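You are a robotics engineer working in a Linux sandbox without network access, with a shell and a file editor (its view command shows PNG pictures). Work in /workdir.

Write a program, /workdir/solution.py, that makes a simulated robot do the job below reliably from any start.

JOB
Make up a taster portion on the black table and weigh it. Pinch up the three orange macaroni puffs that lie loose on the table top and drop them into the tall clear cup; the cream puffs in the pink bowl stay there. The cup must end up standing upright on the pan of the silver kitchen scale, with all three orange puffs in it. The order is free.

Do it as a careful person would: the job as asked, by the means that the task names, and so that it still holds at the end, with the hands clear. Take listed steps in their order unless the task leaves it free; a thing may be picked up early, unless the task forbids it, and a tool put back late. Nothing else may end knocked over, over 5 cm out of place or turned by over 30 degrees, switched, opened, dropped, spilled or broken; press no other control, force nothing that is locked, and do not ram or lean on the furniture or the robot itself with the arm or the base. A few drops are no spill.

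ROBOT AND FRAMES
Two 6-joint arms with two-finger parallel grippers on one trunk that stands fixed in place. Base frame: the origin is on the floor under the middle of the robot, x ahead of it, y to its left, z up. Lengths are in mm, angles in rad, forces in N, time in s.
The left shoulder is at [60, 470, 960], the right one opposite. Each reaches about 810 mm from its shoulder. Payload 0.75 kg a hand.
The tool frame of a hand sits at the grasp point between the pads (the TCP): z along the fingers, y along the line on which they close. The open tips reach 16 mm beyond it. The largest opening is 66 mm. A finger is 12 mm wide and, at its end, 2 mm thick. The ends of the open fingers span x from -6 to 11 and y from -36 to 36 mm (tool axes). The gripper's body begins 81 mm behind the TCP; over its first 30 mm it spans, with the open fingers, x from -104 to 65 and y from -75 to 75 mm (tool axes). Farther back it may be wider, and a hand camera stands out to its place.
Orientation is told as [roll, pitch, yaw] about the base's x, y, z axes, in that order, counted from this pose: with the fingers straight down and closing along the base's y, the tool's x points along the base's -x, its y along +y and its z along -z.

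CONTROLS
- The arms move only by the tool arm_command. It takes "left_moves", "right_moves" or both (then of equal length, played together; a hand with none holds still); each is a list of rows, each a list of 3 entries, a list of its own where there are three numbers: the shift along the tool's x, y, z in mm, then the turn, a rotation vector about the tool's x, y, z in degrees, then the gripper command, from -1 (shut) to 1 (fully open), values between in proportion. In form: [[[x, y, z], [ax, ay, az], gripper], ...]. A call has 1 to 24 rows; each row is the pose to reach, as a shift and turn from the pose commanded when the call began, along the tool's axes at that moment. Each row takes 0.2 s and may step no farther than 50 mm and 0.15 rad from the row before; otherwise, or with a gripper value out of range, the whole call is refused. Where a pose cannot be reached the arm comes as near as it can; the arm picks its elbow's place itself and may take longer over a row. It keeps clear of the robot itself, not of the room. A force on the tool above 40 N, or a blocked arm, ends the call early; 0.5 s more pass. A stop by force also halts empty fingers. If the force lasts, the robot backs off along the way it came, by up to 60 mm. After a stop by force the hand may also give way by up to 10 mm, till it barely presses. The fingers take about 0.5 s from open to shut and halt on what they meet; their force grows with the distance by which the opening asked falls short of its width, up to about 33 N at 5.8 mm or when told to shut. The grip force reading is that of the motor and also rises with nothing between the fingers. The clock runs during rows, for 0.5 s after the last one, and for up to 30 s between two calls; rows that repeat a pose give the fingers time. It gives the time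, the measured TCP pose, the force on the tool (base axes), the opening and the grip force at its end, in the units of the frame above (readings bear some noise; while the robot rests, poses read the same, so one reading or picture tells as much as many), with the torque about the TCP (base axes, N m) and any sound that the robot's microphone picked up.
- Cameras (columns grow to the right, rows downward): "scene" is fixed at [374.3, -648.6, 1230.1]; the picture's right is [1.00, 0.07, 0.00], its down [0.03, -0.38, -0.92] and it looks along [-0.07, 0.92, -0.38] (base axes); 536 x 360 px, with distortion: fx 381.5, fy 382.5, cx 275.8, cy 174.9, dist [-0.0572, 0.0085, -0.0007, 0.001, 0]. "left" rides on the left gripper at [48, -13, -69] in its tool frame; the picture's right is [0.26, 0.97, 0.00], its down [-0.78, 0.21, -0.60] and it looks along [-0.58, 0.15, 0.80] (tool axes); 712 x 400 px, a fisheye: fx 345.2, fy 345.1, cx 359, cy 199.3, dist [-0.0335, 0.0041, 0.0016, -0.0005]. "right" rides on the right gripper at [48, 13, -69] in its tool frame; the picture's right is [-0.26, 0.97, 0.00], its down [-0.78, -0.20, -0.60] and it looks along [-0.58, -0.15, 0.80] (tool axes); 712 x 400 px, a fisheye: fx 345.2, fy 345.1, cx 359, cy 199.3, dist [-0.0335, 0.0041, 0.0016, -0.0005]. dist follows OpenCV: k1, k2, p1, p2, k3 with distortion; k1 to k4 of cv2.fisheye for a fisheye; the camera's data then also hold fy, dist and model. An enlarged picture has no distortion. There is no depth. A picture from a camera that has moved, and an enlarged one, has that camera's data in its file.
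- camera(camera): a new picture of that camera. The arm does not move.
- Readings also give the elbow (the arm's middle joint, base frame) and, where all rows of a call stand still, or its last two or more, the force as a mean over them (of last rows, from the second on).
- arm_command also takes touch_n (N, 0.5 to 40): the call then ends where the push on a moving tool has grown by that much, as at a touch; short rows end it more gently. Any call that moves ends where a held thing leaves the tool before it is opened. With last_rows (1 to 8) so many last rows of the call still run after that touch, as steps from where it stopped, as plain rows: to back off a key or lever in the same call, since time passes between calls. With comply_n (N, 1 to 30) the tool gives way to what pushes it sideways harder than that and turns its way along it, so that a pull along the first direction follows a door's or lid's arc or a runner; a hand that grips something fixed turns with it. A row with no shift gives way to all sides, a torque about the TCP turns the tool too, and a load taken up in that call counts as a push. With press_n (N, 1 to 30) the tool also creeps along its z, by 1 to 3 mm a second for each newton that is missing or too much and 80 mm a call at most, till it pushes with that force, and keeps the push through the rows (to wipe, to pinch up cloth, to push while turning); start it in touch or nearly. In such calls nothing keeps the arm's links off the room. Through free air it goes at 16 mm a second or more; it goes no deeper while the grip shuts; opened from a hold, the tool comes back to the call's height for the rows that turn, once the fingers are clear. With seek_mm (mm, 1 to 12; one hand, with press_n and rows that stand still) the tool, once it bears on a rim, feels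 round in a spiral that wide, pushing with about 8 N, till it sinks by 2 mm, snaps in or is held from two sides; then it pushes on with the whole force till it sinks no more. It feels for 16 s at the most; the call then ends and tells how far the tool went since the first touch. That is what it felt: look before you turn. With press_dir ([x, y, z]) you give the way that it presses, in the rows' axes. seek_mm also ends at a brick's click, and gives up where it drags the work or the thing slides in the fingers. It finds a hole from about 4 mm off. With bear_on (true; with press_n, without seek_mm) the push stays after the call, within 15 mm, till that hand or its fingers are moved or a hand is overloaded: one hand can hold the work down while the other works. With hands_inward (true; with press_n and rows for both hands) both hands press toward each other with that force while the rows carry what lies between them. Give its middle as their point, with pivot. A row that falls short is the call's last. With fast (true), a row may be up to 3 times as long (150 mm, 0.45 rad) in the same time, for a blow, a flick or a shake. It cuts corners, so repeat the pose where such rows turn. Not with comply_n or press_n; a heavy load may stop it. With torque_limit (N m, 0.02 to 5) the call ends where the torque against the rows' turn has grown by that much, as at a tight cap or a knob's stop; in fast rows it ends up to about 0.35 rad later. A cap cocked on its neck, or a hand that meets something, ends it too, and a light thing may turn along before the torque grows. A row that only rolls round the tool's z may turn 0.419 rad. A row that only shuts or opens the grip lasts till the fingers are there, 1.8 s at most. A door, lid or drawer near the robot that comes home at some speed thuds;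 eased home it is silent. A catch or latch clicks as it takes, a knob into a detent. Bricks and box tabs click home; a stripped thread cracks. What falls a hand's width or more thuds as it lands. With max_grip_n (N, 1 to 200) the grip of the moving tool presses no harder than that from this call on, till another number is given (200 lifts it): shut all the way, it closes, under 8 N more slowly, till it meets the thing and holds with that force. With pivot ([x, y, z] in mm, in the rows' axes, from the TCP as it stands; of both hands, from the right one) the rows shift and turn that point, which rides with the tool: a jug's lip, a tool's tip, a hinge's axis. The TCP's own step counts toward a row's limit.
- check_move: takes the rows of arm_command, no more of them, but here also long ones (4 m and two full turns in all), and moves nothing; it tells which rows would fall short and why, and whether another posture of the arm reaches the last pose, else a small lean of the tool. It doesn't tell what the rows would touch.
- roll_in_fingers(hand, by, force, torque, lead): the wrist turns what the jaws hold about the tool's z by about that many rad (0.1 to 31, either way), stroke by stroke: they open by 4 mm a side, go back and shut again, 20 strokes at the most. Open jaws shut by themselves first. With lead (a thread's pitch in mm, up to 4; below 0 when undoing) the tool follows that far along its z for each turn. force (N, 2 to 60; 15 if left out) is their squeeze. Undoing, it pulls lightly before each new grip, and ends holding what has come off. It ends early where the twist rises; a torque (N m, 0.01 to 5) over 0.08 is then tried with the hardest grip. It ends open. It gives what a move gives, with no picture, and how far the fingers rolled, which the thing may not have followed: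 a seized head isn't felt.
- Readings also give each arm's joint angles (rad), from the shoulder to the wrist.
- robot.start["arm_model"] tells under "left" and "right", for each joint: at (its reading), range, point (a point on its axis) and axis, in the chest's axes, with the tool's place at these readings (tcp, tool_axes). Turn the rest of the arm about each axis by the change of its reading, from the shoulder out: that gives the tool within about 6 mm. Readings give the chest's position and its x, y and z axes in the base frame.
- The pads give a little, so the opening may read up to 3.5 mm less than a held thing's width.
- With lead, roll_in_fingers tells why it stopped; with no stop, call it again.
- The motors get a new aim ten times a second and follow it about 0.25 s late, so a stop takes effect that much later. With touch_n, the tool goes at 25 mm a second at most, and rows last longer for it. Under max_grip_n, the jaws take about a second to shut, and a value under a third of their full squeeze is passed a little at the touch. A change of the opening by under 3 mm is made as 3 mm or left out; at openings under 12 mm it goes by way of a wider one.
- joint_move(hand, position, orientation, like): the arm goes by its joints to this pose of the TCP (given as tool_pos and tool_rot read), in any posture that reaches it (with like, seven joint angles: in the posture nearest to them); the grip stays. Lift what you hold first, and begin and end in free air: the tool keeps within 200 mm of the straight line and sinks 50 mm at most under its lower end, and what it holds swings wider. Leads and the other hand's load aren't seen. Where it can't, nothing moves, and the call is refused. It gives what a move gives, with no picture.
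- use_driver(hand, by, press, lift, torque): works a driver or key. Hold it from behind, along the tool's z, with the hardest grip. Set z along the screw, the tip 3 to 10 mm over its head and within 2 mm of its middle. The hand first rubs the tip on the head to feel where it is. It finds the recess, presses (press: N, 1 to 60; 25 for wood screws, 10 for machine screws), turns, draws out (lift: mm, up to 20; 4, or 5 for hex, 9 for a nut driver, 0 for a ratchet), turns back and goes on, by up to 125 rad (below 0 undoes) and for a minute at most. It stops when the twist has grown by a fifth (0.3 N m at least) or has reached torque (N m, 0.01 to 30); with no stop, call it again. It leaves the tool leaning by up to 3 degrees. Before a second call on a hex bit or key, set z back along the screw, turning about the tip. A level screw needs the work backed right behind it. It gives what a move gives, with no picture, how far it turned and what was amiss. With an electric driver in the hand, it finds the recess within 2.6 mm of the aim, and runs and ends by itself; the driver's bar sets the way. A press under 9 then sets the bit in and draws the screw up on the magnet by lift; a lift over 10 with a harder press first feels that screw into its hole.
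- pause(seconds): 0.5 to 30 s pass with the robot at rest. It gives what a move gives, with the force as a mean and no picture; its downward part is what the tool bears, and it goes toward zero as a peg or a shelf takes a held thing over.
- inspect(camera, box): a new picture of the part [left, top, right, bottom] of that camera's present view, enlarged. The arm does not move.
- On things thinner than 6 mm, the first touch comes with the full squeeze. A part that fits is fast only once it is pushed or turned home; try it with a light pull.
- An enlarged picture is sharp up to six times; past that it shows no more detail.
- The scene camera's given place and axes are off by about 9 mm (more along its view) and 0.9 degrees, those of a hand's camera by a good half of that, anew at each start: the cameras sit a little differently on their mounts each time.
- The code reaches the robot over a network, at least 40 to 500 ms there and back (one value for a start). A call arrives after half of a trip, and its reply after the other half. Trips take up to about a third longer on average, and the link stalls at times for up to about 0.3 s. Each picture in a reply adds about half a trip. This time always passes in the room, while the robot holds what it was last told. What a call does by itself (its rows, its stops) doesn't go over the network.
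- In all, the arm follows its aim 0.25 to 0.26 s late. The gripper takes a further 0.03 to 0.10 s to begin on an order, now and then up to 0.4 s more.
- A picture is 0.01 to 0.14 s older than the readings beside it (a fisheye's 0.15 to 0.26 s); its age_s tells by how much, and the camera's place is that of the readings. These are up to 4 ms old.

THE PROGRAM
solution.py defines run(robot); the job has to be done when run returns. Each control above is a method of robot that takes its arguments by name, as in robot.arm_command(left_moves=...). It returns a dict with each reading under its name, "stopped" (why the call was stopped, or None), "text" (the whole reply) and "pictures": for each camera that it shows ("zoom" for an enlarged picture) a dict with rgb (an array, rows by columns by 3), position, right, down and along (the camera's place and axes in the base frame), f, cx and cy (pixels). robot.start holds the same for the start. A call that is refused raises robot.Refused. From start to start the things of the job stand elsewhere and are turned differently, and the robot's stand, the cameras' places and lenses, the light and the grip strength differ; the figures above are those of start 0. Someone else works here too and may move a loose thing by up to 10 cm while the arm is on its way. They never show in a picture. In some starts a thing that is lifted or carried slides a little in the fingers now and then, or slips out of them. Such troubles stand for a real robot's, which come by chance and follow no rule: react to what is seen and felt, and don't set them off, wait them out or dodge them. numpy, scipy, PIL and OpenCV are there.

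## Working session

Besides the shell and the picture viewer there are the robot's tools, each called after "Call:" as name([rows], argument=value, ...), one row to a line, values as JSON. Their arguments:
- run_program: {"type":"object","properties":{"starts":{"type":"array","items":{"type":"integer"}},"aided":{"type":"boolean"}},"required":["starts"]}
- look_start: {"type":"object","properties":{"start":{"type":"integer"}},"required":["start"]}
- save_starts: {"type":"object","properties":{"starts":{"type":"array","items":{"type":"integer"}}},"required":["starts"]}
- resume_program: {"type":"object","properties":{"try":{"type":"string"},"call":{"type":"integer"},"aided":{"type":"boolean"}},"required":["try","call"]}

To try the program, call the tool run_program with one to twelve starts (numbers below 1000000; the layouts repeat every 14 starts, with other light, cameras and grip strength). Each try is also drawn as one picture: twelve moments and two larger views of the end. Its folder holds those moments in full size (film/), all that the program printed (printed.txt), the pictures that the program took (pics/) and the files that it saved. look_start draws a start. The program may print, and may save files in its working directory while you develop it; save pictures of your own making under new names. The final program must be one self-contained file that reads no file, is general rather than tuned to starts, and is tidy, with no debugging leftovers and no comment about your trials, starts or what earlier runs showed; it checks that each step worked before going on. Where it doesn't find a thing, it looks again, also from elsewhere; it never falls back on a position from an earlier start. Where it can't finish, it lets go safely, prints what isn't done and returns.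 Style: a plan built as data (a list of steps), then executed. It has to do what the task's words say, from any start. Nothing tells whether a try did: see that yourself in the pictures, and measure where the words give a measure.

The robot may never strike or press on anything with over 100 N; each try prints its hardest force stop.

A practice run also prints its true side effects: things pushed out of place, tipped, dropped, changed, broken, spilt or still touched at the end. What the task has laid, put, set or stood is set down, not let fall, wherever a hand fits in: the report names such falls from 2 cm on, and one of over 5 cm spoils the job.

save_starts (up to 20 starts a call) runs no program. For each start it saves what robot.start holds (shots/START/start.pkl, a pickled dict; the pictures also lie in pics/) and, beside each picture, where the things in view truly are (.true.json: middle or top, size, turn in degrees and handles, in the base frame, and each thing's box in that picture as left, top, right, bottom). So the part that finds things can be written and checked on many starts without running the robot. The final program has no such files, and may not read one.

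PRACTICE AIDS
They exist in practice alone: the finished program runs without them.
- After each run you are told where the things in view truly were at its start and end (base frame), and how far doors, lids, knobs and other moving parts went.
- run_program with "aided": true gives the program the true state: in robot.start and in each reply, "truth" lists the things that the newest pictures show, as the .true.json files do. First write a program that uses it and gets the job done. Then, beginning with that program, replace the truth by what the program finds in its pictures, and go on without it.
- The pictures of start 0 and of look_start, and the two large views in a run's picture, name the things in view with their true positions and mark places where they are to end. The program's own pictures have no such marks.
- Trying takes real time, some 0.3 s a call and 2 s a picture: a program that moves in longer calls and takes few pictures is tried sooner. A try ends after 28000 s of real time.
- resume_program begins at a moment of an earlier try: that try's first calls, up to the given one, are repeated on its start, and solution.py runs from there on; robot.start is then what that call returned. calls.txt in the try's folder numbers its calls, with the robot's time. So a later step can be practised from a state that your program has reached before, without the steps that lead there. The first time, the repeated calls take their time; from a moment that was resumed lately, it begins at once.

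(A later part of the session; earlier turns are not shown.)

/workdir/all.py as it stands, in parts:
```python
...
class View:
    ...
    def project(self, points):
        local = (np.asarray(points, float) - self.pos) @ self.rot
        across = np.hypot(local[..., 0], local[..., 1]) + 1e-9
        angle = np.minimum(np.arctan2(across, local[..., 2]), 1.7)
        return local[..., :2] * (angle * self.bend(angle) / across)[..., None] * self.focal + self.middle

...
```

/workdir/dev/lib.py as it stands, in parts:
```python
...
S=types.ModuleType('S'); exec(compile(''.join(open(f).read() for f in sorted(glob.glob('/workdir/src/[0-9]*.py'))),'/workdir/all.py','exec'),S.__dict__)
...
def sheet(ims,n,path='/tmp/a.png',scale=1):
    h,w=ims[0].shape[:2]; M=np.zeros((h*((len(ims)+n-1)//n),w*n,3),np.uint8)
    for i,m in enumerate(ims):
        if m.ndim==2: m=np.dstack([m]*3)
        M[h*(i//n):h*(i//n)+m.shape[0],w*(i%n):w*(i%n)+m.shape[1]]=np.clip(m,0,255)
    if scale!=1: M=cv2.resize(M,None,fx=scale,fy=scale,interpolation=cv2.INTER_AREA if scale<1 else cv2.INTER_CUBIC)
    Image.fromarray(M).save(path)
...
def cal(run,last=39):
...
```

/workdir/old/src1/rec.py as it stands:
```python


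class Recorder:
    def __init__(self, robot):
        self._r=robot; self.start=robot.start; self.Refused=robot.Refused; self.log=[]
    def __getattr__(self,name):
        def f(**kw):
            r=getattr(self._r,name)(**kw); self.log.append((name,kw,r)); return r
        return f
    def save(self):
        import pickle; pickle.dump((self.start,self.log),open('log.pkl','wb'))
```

```bash
cd /workdir && cut -c1-170 runs/008_start3/notes.txt; echo; grep -E "grip|count|scale " runs/008_start1/notes.txt | cut -c1-130
```

```text
0 == look over the table 0.0
37 cal 4144
37 table 725.1 13661
37 == find the scale 66.9
37 scale [381.  132.  743.1] 90 0.86
37 == find the cup 66.9
37 cup Cup([575.8  92.9 726.5] t0.0) 0.8 (((575.0 89.0 795.0) 0))
37 == pinch the cup's rim 66.9
40 cup Cup([576.   94.2 726.6] t0.0) 0.72 (((575.0 89.0 795.0) 0))
44 cup Cup([576.4  86.7 731.9] t0.0) 0.44 (((647.0 140.0 795.0) 0))
48 grip left (0 6.0) 0.6 0.1 [546.8  55.1 872.1] [ 0.72  0.78  1.1  -0.07  0.72 -0.02]
48 !! FAILED pinch the cup's rim (None None)
48 == back off 98.9
50 grip left (30) 30.6 0.0 [547.   54.9 872.3] [ 0.72  0.78  1.1  -0.07  0.73 -0.02]
52 == find the cup 107.3
88 cup Cup([647.9 144.  727. ] t0.0) 0.74 (((647.0 140.0 795.0) 0))
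88 == pinch the cup's rim 184.6
90 cup Cup([648.1 145.  726.8] t0.0) 0.71 (((647.0 140.0 795.0) 0))
92 cup Cup([648.  145.3 726.6] t0.0) 0.69 (((647.0 140.0 795.0) 0))
96 grip left (0 6.0) 5.1 5.8 [628.9 109.7 872.2] [ 0.6   0.85  1.02 -0.21  0.62  0.21]
96 == stand the cup on the pan 200.7
97 cup Cup([646.  148.  725.4] t1.4) 0.43 (((648.0 140.0 796.0) 0))
99 cup Cup([644.3 154.2 735.6] t3.8) 0.5 (((648.0 141.0 807.0) 1))
101 cup Cup([649.1 138.8 759.9] t3.5) 0.46 (((647.0 137.0 829.0) 3))
103 cup Cup([580.  156.5 755.6] t2.9) 0.56 (((581.0 144.0 827.0) 1))
105 cup Cup([515.7 143.8 761.1] t2.5) 0.6 (((513.0 141.0 831.0) 2))
107 cup Cup([448.8 150.  759.2] t0.6) 0.63 (((447.0 145.0 829.0) 0))
110 scale [381.  132.  743.1] 90 0.88
111 cup Cup([380.8 151.2 759.4] t0.1) 0.64 (((380.0 147.0 830.0) 1))
113 cup Cup([381.8 149.8 749.4] t0.2) 0.66 (((381.0 146.0 820.0) 1))
116 grip left (30) 30.0 0.0 [361.8 113.6 887.6] [ 1.02  0.26  2.01 -0.85  0.48  1.21]
118 cup Cup([380.1 149.2 743.4] t0.0) 0.73 (((380.0 146.0 813.0) 0))
118 == find puff 1 222.1
118 puffs ([ 447.1 -119.7  733.7] [ 372.1 -104.9  733.5] [363.5  -6.3 733.3])
118 == pinch up puff 1 222.1
121 near [ 371.8 -104.9  733.5] [-0.3  -0.03  0.  ]
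123 near [ 371.9 -104.7  733.5] [0.14 0.15 0.  ]
126 grip right (0 4.0) 14.7 4.3 [ 370.3 -104.7  742.9] [ 0.88  0.69  1.69 -0.04  0.61  0.02]
127 == drop puff 1 into the cup 238.7
128 cup Cup([380.2 149.3 744.6] t0.0) 0.68 (((380.0 146.0 813.0) 0))
131 cup Cup([379.7 148.8 742.9] t0.0) 0.72 (((380.0 146.0 813.0) 0))
134 grip right (30) 29.7 0.2 [376.5 143.1 912.6] [ 1.1   0.82  1.01 -0.05  0.56  0.03]
136 cup Cup([380.3 149.4 744.6] t0.0) 0.64 (((380.0 146.0 813.0) 0))
137 count 1
137 == pinch up puff 2 248.7
139 near [ 447.1 -119.4  733.7] [0.  0.3 0. ]
141 near [ 447.1 -119.4  733.7] [0. 0. 0.]
144 grip right (0 4.0) 14.4 4.3 [ 447.6 -118.2  746.2] [ 0.75  0.73  1.65 -0.05  0.43  0.03]
145 == drop puff 2 into the cup 262.8
146 cup Cup([380.2 149.5 744.7] t0.0) 0.66 (((380.0 146.0 813.0) 0))
149 cup Cup([379.6 148.9 743. ] t0.0) 0.71 (((380.0 146.0 813.0) 0))
152 grip right (30) 30.3 0.1 [377.4 142.9 914.4] [ 1.1   0.82  1.   -0.06  0.57  0.03]
154 cup Cup([380.2 149.5 744.7] t0.0) 0.65 (((380.0 146.0 813.0) 0))
155 count 2
155 == pinch up puff 3 273.5
157 near [362.5  -6.3 733.3] [-1.06  0.    0.  ]
159 near [363.   -6.3 733.3] [0.56 0.   0.  ]
162 grip right (0 4.0) 14.1 3.3 [363.   -5.9 745.2] [ 1.    0.81  1.49 -0.06  0.51  0.04]
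163 == drop puff 3 into the cup 286.5
164 cup Cup([380.1 149.5 744.8] t0.0) 0.67 (((380.0 146.0 813.0) 0))
167 cup Cup([379.6 148.7 742.7] t0.0) 0.72 (((380.0 146.0 813.0) 0))
170 grip right (30) 30.0 0.1 [378.1 142.5 914.1] [ 1.1   0.81  1.01 -0.06  0.56  0.04]
172 cup Cup([380.4 149.1 744.4] t0.0) 0.65 (((380.0 146.0 813.0) 0))
173 count 3
173 == withdraw and check the result 296.3
176 scale [381.  132.  743.1] 90 0.91
176 cup Cup([381.5 147.7 742.3] t0.0) 0.6 (((380.0 146.0 813.0) 0))
177 cup Cup([380.2 149.3 744.6] t0.0) 0.68 (((380.0 146.0 813.0) 0))
178 count 3

37 == find the scale 72.4
37 scale [378.   78.  743.2] 90 0.9
49 grip left (0 6.0) 2.9 7.5 [559.1  66.7 872.1] [ 0.65  0.79  1.07  0.15  0.75 -0.56]
63 scale [378.   78.  743.2] 90 0.89
69 grip left (30) 29.8 0.2 [342.6  75.5 888.6] [ 0.97  0.29  1.87 -0.07  0.49 -0.1 ]
79 grip right (0 4.0) 13.9 5.0 [ 340.1 -126.   744.2] [ 0.91  0.61  1.85 -0.07  0.5  -0.  ]
87 grip right (30) 29.8 0.0 [372.6  90.6 914.8] [ 1.08  0.7   1.11 -0.07  0.72 -0.  ]
90 count 1
97 grip right (0 4.0) 14.7 2.8 [308.6 -95.3 744.4] [ 1.01  0.63  1.82 -0.08  0.52  0.01]
105 grip right (30) 30.0 0.1 [373.5  91.6 912.7] [ 1.08  0.71  1.11 -0.07  0.72 -0.  ]
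108 count 2
117 grip right (0 4.0) 13.9 4.0 [423.2 -93.  745.5] [ 0.83  0.8   1.45 -0.07  0.71 -0.  ]
125 grip right (30) 29.8 0.0 [373.7  90.5 914.3] [ 1.08  0.71  1.11 -0.07  0.71  0.  ]
128 count 3
131 scale [378.   78.  743.2] 90 0.95
133 count 3
```

```bash
cd /workdir/dev && cat > d8.py <<'E'
from lib import *
ims=[]
for run in sys.argv[1:]:
    st,log,arms,views=cal(run)
    for h in S.HANDS:
        V=[v for v in views if v.arm.hand==h and v.opening>64 and v.call<39]
        m=np.mean([255*(v.rgb/255)**0.6 for v in V],0).astype(np.float32); v=V[-1]
        print(run,h,np.degrees(arms[h].offset),arms[h].mount[:3],np.degrees(arms[h].mount[3:]))
        for side in (-1,1):
            P=np.array([[x,side*(v.opening/2+y),z] for x,y,z in [(-1.5,0,15.5),(8.5,0,15.5),(8.5,2,15.5),(-1.5,2,15.5),(-15,0,-40),(22,0,-40)]])
            uv=v.project(v.tcp+P@v.tool.T); c=uv[:2].mean(0)+[0,10]
            k=cv2.resize(cv2.getRectSubPix(m,(60,60),tuple(map(float,c))),(300,300),interpolation=cv2.INTER_CUBIC); k=np.clip(k*1.5,0,255).astype(np.uint8)
            w=((uv-c)*5+149.5).round().astype(int)
            for a,b in ((0,1),(1,2),(2,3),(0,4),(1,5)): cv2.line(k,tuple(map(int,w[a])),tuple(map(int,w[b])),(255,0,0),1)
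            ims.append(k)
sheet(ims,4)
E
python3 d8.py 008_start1 008_start3 007_start8 007_start12
```

```text
008_start1 left [-0.14 -0.5   0.41  0.06  0.23  2.51] [ 11.89  -2.5  -16.65] [-0.49  0.42 -0.03]
008_start1 right [-1.2  -0.64  0.54  3.78  0.34  0.27] [-3.79 -1.63  7.66] [-0.23 -0.7   0.01]
008_start3 left [ 0.51 -0.27 -0.15 -2.81  0.88 -0.14] [-0.51  2.96  1.56] [ 0.05  0.51 -0.02]
008_start3 right [-0.65 -0.58 -0.41  2.94 -0.22 -1.85] [ 3.56 -0.34  0.77] [-0.14 -0.17 -0.02]
007_start8 left [-1.05  0.08  0.29  3.03 -0.32  0.25] [  2.97  -0.4  -12.16] [-0.11 -0.42 -0.  ]
007_start8 right [ 0.29 -0.01  0.31 -0.55 -0.65 -1.74] [ 7.31  0.86 -5.85] [ 0.53 -0.2  -0.02]
007_start12 left [ 0.95  0.15 -0.37 -1.78 -0.74 -1.01] [ 0.26 -0.57  1.02] [ 0.   -0.32  0.02]
007_start12 right [-1.37 -0.5   0.49  2.97  0.12  3.49] [ 7.32  0.08 -9.72] [ 0.01 -0.45  0.05]
```

View /tmp/a.png

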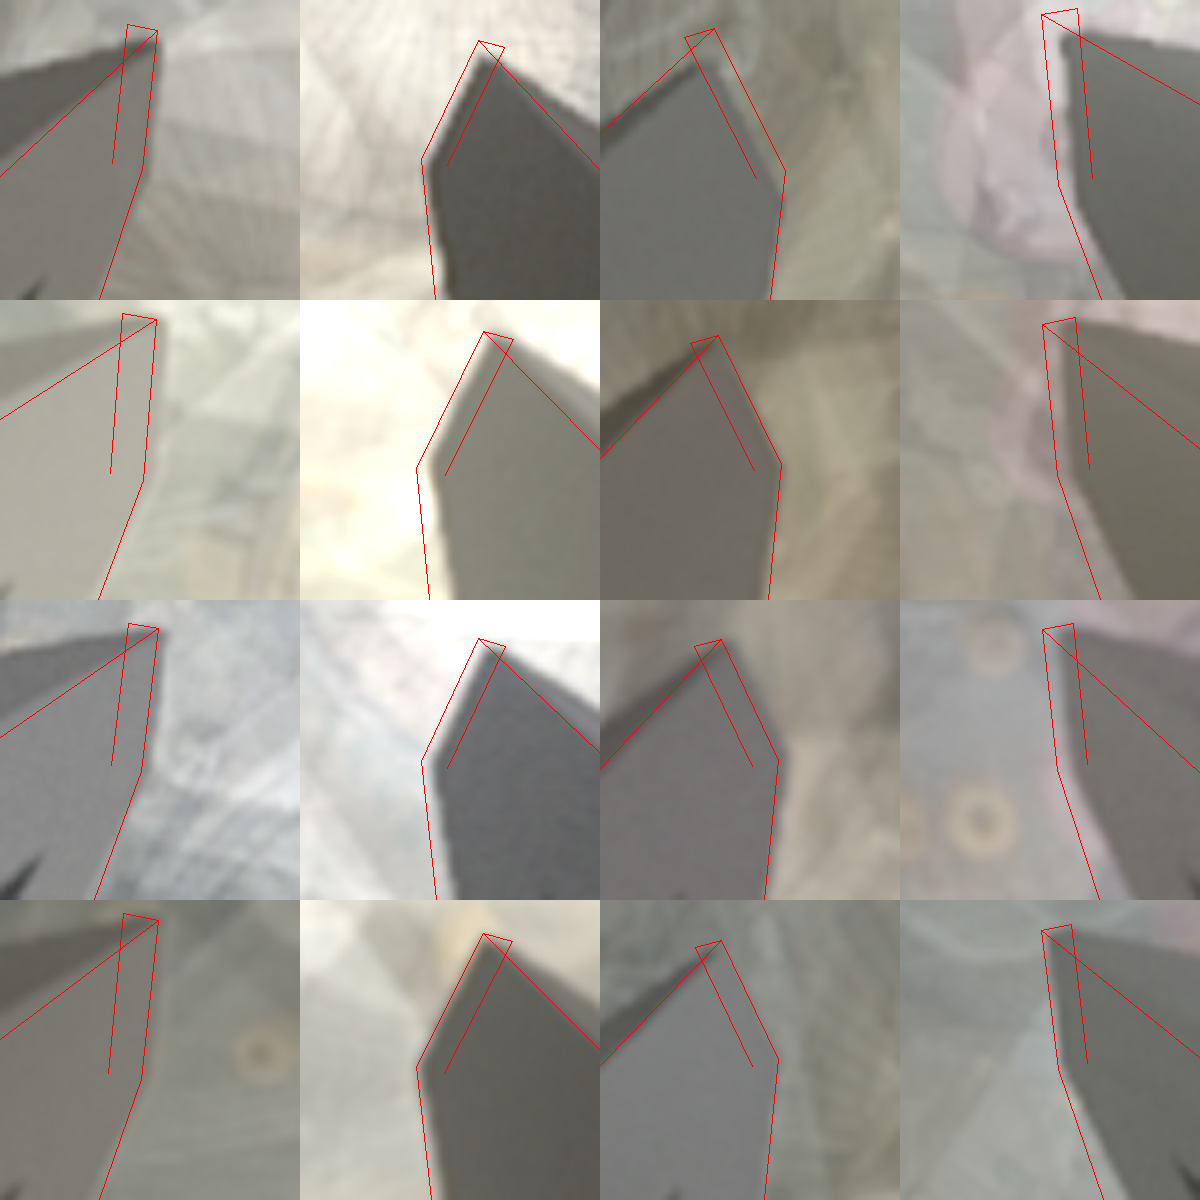

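```bash
cd /workdir && cat build.sh && wc -l src/*.py && cat src/10_core.py src/15_things.py
```

```text
#!/bin/bash
cd /workdir
if [ "$1" = final ]; then cat src/[0-9]*.py > solution.py; else cat src/[0-9]*.py src/rec.py $1 > solution.py; fi
python3 -m py_compile solution.py && wc -l solution.py
  384 src/10_core.py
   12 src/15_things.py
  103 src/20_calib.py
  343 src/30_see.py
  526 src/40_job.py
   49 src/rec.py
 1417 total
"""Stands the clear cup on the kitchen scale and drops the three loose orange puffs into it.

The arms calibrate themselves on pictures of their hand cameras, which also give a map of the table.
The plan is a list of steps, each with the condition that it brings about. The first step whose
condition does not hold is run next, so whatever slips or is moved is looked for and taken up again.
Lengths are in mm, in the base frame.
"""
from collections import Counter, namedtuple
from functools import cached_property
from itertools import combinations, product

import cv2
import numpy as np
from scipy import ndimage, sparse
from scipy.spatial import cKDTree
from scipy.spatial.transform import Rotation

HANDS = ("left", "right")
UP = np.array([0.0, 0.0, 1.0])
FINGERS_DOWN = np.diag([-1.0, 1.0, -1.0])
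JOINTS = [0, 1, 3, 4, 5, 6]      # the third joint of the readings is a dummy
FULL_OPENING = 66.0
WRIST_LENGTH, WRIST_REACH = 200.0, 595.0
CAMERA_ON_HAND = np.array([48.0, 0.0, -69.0])
# A finger's cross-sections in tool axes: z, least and greatest x, thickness.
FINGER_SECTIONS = [(16, -2, 9, 2), (0, -6, 13, 7), (-20, -11, 18, 13), (-40, -16, 23, 19), (-55, -24, 32, 24),
                   (-70, -24, 32, 24), (-85, -24, 32, 24)]
# Balls that enclose a finger (y from its pad) and the rest of the hand, in tool axes: x, y, z, radius.
FINGER_BALLS = np.array([(0, 1, 13, 4), (7, 1, 13, 4), (3, 3, 2, 8), (3, 5, -12, 12), (3, 8, -30, 17),
                         (4, 12, -58, 27)], float)
HAND_BALLS = np.array([(0, y, -96, 26) for y in (-55, -28, 0, 28, 55)] + [
    (50, 0, -80, 28), (-45, 0, -115, 32), (-80, 0, -118, 32), (0, 0, -135, 42), (0, 0, -185, 42)], float)


class Trouble(Exception):
    """A step did not work."""


# ---------------------------------------------------------------- geometry

def turn(vector):
    return cv2.Rodrigues(np.asarray(vector, float))[0]


def turn_vector(matrix):
    return Rotation.from_matrix(matrix).as_rotvec()


def unit(v):
    v = np.asarray(v, float)
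    return v / np.maximum(np.linalg.norm(v, axis=-1, keepdims=True), 1e-12)


def level(v):
    return v * np.array([1.0, 1.0, 0.0])


def heading(v):
    return np.degrees(np.arctan2(v[1], v[0]))


def toward(yaw):
    return np.array([np.cos(np.radians(yaw)), np.sin(np.radians(yaw)), 0.0])


def angle_between(a, b):
    return np.degrees(np.arccos(np.clip(unit(a) @ unit(b), -1, 1)))


def square_to(v):
    """Two unit vectors at right angles to v and to each other."""
    first = unit(np.cross(v, np.eye(3)[np.abs(v).argmin()]))
    return first, np.cross(unit(v), first)


def attitude(yaw, tilt, bank=0.0):
    """Tool axes: the fingers point down and by tilt (degrees) toward the heading yaw."""
    return Rotation.from_euler("ZYX", [yaw, -tilt, bank], degrees=True).as_matrix() @ FINGERS_DOWN


def aimed(camera, target):
    """The tool pose that has the camera here and the target where the fingers do not hide it."""
    rot = attitude(heading(target - camera), angle_between(target - camera, -UP) - 18)
    return camera - rot @ CAMERA_ON_HAND, rot


def shifted(pose, by):
    return pose[0] + by, pose[1]


# ---------------------------------------------------------------- arms

class Link:
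    """The robot, with its latest readings."""

    def __init__(self, robot):
        self.robot, self.state = robot, dict(robot.start)

    def call(self, control, **arguments):
        try:
            reply = getattr(self.robot, control)(**arguments)
        except self.robot.Refused as refusal:
            raise Trouble(f"{control} was refused: {refusal}") from refusal
        self.state.update(reply)
        return reply


class Arm:
    """One arm: its kinematics, its calibration and its friction-compensated moves."""

    def __init__(self, link, hand):
        self.link, self.hand = link, hand
        start = link.robot.start
        model = start["arm_model"][hand]
        chest, axes = np.array(start["chest position"]), np.array(start["chest axes"]).T
        self.home = np.array(model["at"])[JOINTS]
        self.limits = np.array(model["range"])[JOINTS]
        self.points = np.array(model["point"])[JOINTS] @ axes.T + chest
        self.axes = unit(np.array(model["axis"])[JOINTS] @ axes.T)
        self.home_tcp = axes @ model["tcp"] + chest
        self.home_rot = Rotation.from_matrix(axes @ np.array(model["tool_axes"]).T).as_matrix()
        self.shoulder = self.points[1]
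        self.side = np.sign(self.shoulder[1])
        self.offset = np.zeros(6)        # true joint angles less those read
        self.mount = np.zeros(6)         # the camera's true place on the hand less the given one
        self.opening = FULL_OPENING      # as last commanded
        self.command = None              # joint angles as last commanded; None while they are not known

    def chain(self, q):
        """TCP, tool axes, joint axes and joint points at these joint angles."""
        rot, shift = np.eye(3), np.zeros(3)
        axes, points = np.empty((6, 3)), np.empty((6, 3))
        for i in range(6):
            axes[i], points[i] = rot @ self.axes[i], rot @ self.points[i] + shift
            rot = rot @ turn(self.axes[i] * (q[i] - self.home[i]))
            shift = points[i] - rot @ self.points[i]
        return rot @ self.home_tcp + shift, rot @ self.home_rot, axes, points

    def solve(self, pos, rot, q):
        """Joint angles near q that give this pose, or None."""
        q = np.array(q, float)
        scale = np.array([1, 1, 1, 200, 200, 200.0])
        for _ in range(40):
            p, r, axes, points = self.chain(q)
            miss = np.r_[pos - p, turn_vector(rot @ r.T)] * scale
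            if np.abs(miss).max() < 0.01:
                return q
            jac = np.vstack([np.cross(axes, p - points).T, axes.T]) * scale[:, None]
            step = np.linalg.solve(jac.T @ jac + 4 * np.eye(6), jac.T @ miss)
            q += step * min(1.0, 0.4 / np.abs(step).max())
        return None

    def strain(self, q):
        """0 at ease; 1 or more with the elbow stretched, the wrist straight or a joint at its limit."""
        if q is None:
            return np.inf
        q = q - self.offset
        room = np.minimum(q - self.limits[:, 0], self.limits[:, 1] - q).min()
        return max(0.0, (1.0 - q[2]) / 0.4, (0.45 - q[4]) / 0.3, (0.15 - room) / 0.12, abs(q[3]) - 1.0)

    def posture(self, pos, rot):
        """True joint angles for this pose, with the elbow up and the wrist bent down, or None."""
        wrist = pos - WRIST_LENGTH * rot[:, 2] - self.shoulder
        if np.linalg.norm(wrist) > WRIST_REACH:
            return None
        swing = np.radians(heading(wrist) - heading(self.points[4] - self.shoulder))
        q = np.array([self.home[0] + swing * self.axes[0, 2], 0.4, 1.5, 0.0, 1.1, 0.0])
        _, near, axes, _ = self.chain(q)
        q[5] = turn_vector(rot @ near.T) @ axes[5]
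        q = self.solve(pos, rot, q)
        if q is not None:
            q = (q + np.pi) % (2 * np.pi) - np.pi
        return q if self.strain(q) < 1 else None

    def raised(self, q, height):
        """The posture q with the TCP lifted to this height by shoulder and elbow, if it is lower."""
        q, pos = q.copy(), self.chain(q)[0]
        goal = pos + max(height - pos[2], 0) * (UP - 0.1 * unit(level(pos - self.shoulder)))
        for _ in range(6):
            pos, _, axes, points = self.chain(q)
            jac = np.cross(axes, pos - points)[:3].T
            q[:3] += np.linalg.solve(jac.T @ jac + 2000 * np.eye(3), jac.T @ (goal - pos))
        return q

    def balls(self, q, opening):
        """Centres and radii of balls that enclose the hand and the forearm."""
        pos, rot, _, points = self.chain(q)
        finger = FINGER_BALLS + [0, opening / 2, 0, 0]
        hand = np.r_[finger, finger * [1, -1, 1, 1], HAND_BALLS]
        forearm = np.linspace(points[4], points[2], 6)[1:]
        return np.r_[pos + hand[:, :3] @ rot.T, forearm], np.r_[hand[:, 3], np.full(len(forearm), 38.0)]

    def reading(self, name):
        return self.link.state[f"{self.hand}_{name}"]

    def joints(self):
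        """The joint angles as read, refined by the pose as read."""
        rough = np.array(self.reading("joint angles"))[JOINTS]
        rot = Rotation.from_euler("xyz", self.reading("tool_rot")).as_matrix() @ FINGERS_DOWN
        fine = self.solve(np.array(self.reading("tool_pos")), rot, rough)
        return fine if fine is not None and np.abs(fine - rough).max() < 0.05 else rough

    def pose(self):
        """The true TCP and tool axes."""
        return self.chain(self.joints() + self.offset)[:2]

    def dead_band(self, q):
        """By how much the command leads each joint as it moves down and up its range."""
        tcp, _, axes, points = self.chain(q)
        lever = np.abs(np.cross(0.6 * points[4] + 0.4 * tcp - points, UP) * axes).sum(1)
        low = -np.array([2, 3 + 0.082 * lever[1], 0.048 * lever[2], 3, 5, 3]) / 1000
        return low, np.array([2, -3, 0.5, 2, 2, 3]) / 1000

    def commanded(self):
        """The joint angles last commanded; if they are not known, the present pose is commanded first."""
        if self.command is None:
            q = self.joints()
            q = q + np.mean(self.dead_band(q), axis=0)
            pos, rot = self.chain(q)[:2]
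            self.link.call("joint_move", hand=self.hand, position=pos.tolist(),
                           orientation=Rotation.from_matrix(rot @ FINGERS_DOWN).as_euler("xyz").tolist(),
                           like=np.insert(q, 2, 0.0).tolist())
            self.command = q
        return self.command

    def divided(self, stations, step):
        """Postures between these, no more than step (mm, of the hand's parts) apart."""
        path = []
        for before, after in zip(stations, stations[1:]):
            poses = [self.chain(q)[:2] for q in np.linspace(before, after, 4)]
            way = max(max(np.linalg.norm(p1 - p0), 330 * np.linalg.norm(turn_vector(r1 @ r0.T)))
                      for (p0, r0), (p1, r1) in zip(poses, poses[1:]))
            path += list(np.linspace(before, after, 2 + int(3 * way / step))[1:])
        return path

    def send(self, stations, **options):
        """Command these joint angles row by row."""
        path = self.divided([self.commanded()] + stations, 43)
        for first in range(0, len(path), 24):
            part = path[first:first + 24]
            pos, rot = self.chain(self.command)[:2]
            rows = []
            for q in part:
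                p, r = self.chain(q)[:2]
                rows.append([(rot.T @ (p - pos)).tolist(), np.degrees(turn_vector(rot.T @ r)).tolist(),
                             float(2 * self.opening / FULL_OPENING - 1)])
            reply = self.link.call("arm_command", **{self.hand + "_moves": rows}, **options)
            self.command = part[-1]
            if reply["stopped"] or np.abs(self.joints() - self.command).max() > 0.15:
                self.command = None
                raise Trouble(f"the {self.hand} arm stopped short: {reply['stopped']}")

    def follow(self, path):
        """Go through these true joint angles, leading each joint by its dead band."""
        lead = self.commanded() - self.joints()
        at = self.joints()
        held = lead.copy() if np.abs(path[-1] - self.offset - at).max() < 0.05 else None
        rows = []
        for q in np.array(path) - self.offset:
            low, high = self.dead_band(q)
            if held is not None:
                low, high = np.minimum(low, held), np.maximum(high, held)
            rising, falling = q > at + 0.001, q < at - 0.001
            lead = np.where(rising, high, np.where(falling, low, np.clip(lead, low, high)))
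            at = np.where(rising | falling, q, at)
            rows.append(at + lead)
        self.send(rows + rows[-1:] * 2)

    def move(self, goal, step=14.0, within=None):
        """Go straight to the goal pose; with within (mm), correct the arrival till it is that near."""
        for _ in range(3):
            path = [self.joints() + self.offset]
            pos, rot = self.chain(path[0])[:2]
            swing = turn_vector(goal[1] @ rot.T)
            count = 1 + int(max(np.linalg.norm(goal[0] - pos), 330 * np.linalg.norm(swing)) / step)
            for part in np.arange(1, count + 1) / count:
                path.append(self.solve(pos + part * (goal[0] - pos), turn(part * swing) @ rot, path[-1]))
                if self.strain(path[-1]) > max(1.3, self.strain(path[0])):
                    raise Trouble(f"the {self.hand} arm cannot reach {np.round(goal[0])}")
            self.follow(path[1:])
            miss = np.linalg.norm(self.pose()[0] - goal[0])
            if within is None or miss < within:
                break
        if miss > 10:
            raise Trouble(f"the {self.hand} arm is {miss:.0f} mm off its goal")

    def grip(self, opening, force=200.0):
        """Open or shut the fingers where they are; gives the opening reached."""
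        self.opening = opening
        self.send([self.commanded()], max_grip_n=force)
        self.send([self.command] * 2)
        return self.reading("grip_width")

    def holds(self, widths):
        return self.opening == 0 and widths[0] < self.reading("grip_width") < widths[1]

    def look(self, box=None):
        """A new picture of the hand camera, or an enlarged one of this part of it."""
        if box is None:
            return View(self, self.link.call("camera", camera=self.hand)["pictures"][self.hand])
        return View(self, self.link.call("inspect", camera=self.hand, box=box)["pictures"]["zoom"])


# ---------------------------------------------------------------- cameras

def lookup(image, pixels):
    """Bilinear samples of an image; zero outside it."""
    flat = pixels.reshape(-1, 2).astype(np.float32)
    padded = np.pad(flat, ((0, -len(flat) % 1024), (0, 0))).reshape(-1, 1024, 2)
    values = cv2.remap(image, padded, None, cv2.INTER_LINEAR)
    return values.reshape(-1, *image.shape[2:])[:len(flat)].reshape(*pixels.shape[:-1], *image.shape[2:])


class View:
    """A picture of a hand camera, with the camera's calibrated pose."""

    PINHOLE = (1 / 3, 2 / 15, 17 / 315, 62 / 2835)     # the fisheye terms that give no distortion

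    def __init__(self, arm, picture):
        self.arm, self.rgb = arm, picture["rgb"]
        self.q, self.opening = arm.joints(), arm.reading("grip_width")
        self.focal = np.array([picture["f"], picture.get("fy", picture["f"])], float)
        self.middle = np.array([picture["cx"], picture["cy"]], float)
        self.dist = picture["dist"][:4] if picture.get("model") == "fisheye" else self.PINHOLE
        tcp, rot = arm.chain(self.q)[:2]
        given = np.array([picture["right"], picture["down"], picture["along"]], float).T
        self.on_hand = rot.T @ (picture["position"] - tcp), rot.T @ Rotation.from_matrix(given).as_matrix()
        self.update()

    def placed(self, offset, mount):
        tcp, rot = self.arm.chain(self.q + offset)[:2]
        return tcp + rot @ (self.on_hand[0] + mount[:3]), rot @ turn(mount[3:]) @ self.on_hand[1]

    def update(self):
        self.pos, self.rot = self.placed(self.arm.offset, self.arm.mount)
        self.tcp, self.tool = self.arm.chain(self.q + self.arm.offset)[:2]

    def bend(self, angle):
        square, (k1, k2, k3, k4) = angle * angle, self.dist
        return 1 + square * (k1 + square * (k2 + square * (k3 + square * k4)))

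    def project(self, points):
        local = (np.asarray(points, float) - self.pos) @ self.rot
        across = np.hypot(local[..., 0], local[..., 1]) + 1e-9
        angle = np.minimum(np.arctan2(across, local[..., 2]), 1.7)
        return local[..., :2] * (angle * self.bend(angle) / across)[..., None] * self.focal + self.middle

    def local_rays(self, pixels):
        xy = (np.asarray(pixels, float) - self.middle) / self.focal
        bent = np.linalg.norm(xy, axis=-1) + 1e-9
        angle = bent
        for _ in range(8):
            angle = bent / self.bend(angle)
        return np.concatenate([xy * (np.sin(angle) / bent)[..., None], np.cos(angle)[..., None]], axis=-1)

    def rays(self, pixels):
        return self.local_rays(pixels) @ self.rot.T

    def free(self, margin):
        """Mask of the pixels that neither the fingers nor the lens's border hide."""
        rows, columns = self.rgb.shape[:2]
        grid = np.stack(np.meshgrid(np.arange(columns), np.arange(rows)), -1)
        mask = (np.linalg.norm((grid - self.middle) / self.focal, axis=-1) < 1.02).astype(np.uint8)
        for side in (-1, 1):
            outline = [self.project(self.tcp + np.array(
                [[x, side * (self.opening / 2 + y), z] for x in (back - margin, front + margin)
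                 for y in (-margin, thick + margin)]) @ self.tool.T) for z, back, front, thick in FINGER_SECTIONS]
            for near, far in zip(outline, outline[1:]):
                cv2.fillConvexPoly(mask, cv2.convexHull(np.r_[near, far].round().astype(np.int32)), 0)
        return mask > 0

    @cached_property
    def layers(self):
        """Per pixel: brightness (as a logarithm), pinkness, orangeness and whether it is free."""
        r, g, b = cv2.GaussianBlur(self.rgb.astype(np.float32), (0, 0), 0.7).transpose(2, 0, 1)
        pink = cv2.GaussianBlur((r - g) / (r + g + 30), (0, 0), 0.7)
        orange = (np.clip(((r - b) / (r + 10) - 0.13) / 0.14, 0, 1)
                  * np.clip(((g - b) / np.maximum(r - b, 1) - 0.25) / 0.15, 0, 1))
        return np.dstack([np.log((r + g + b) / 3 + 20), pink, orange, self.free(1.5)]).astype(np.float32)

    def sample(self, points):
        """The layers where these points show, and which of the points are in sight."""
        bright, pink, orange, free = np.moveaxis(lookup(self.layers, self.project(points)), -1, 0)
        return bright, pink, orange, free > 0.99


# ---------------------------------------------------------------- the things

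REGION = np.array([[150, 870], [-510, 570]])     # x and y of where they are looked for
PUFF_COUNT = 3
PUFF_RADIUS, PUFF_AREA = 8.0, 270.0              # the area of its outline
CUP_HEIGHT, CUP_FOOT_RADIUS, CUP_TOP_RADIUS = 149.0, 26.0, 43.3
CUP_RINGS = [(149.0, 44.2), (128.7, 42.3)]       # its white rings: height and radius
SCALE_HALF_SIZE, SCALE_HEIGHT = (110.0, 85.0), 18.0
PAN_SHIFT, PAN_RADIUS = 18.0, 70.0               # the pan's middle lies off the scale's, away from the display
CUP_SURE, SCALE_SURE = 0.4, 0.5                  # the scores from which a sighting counts
```

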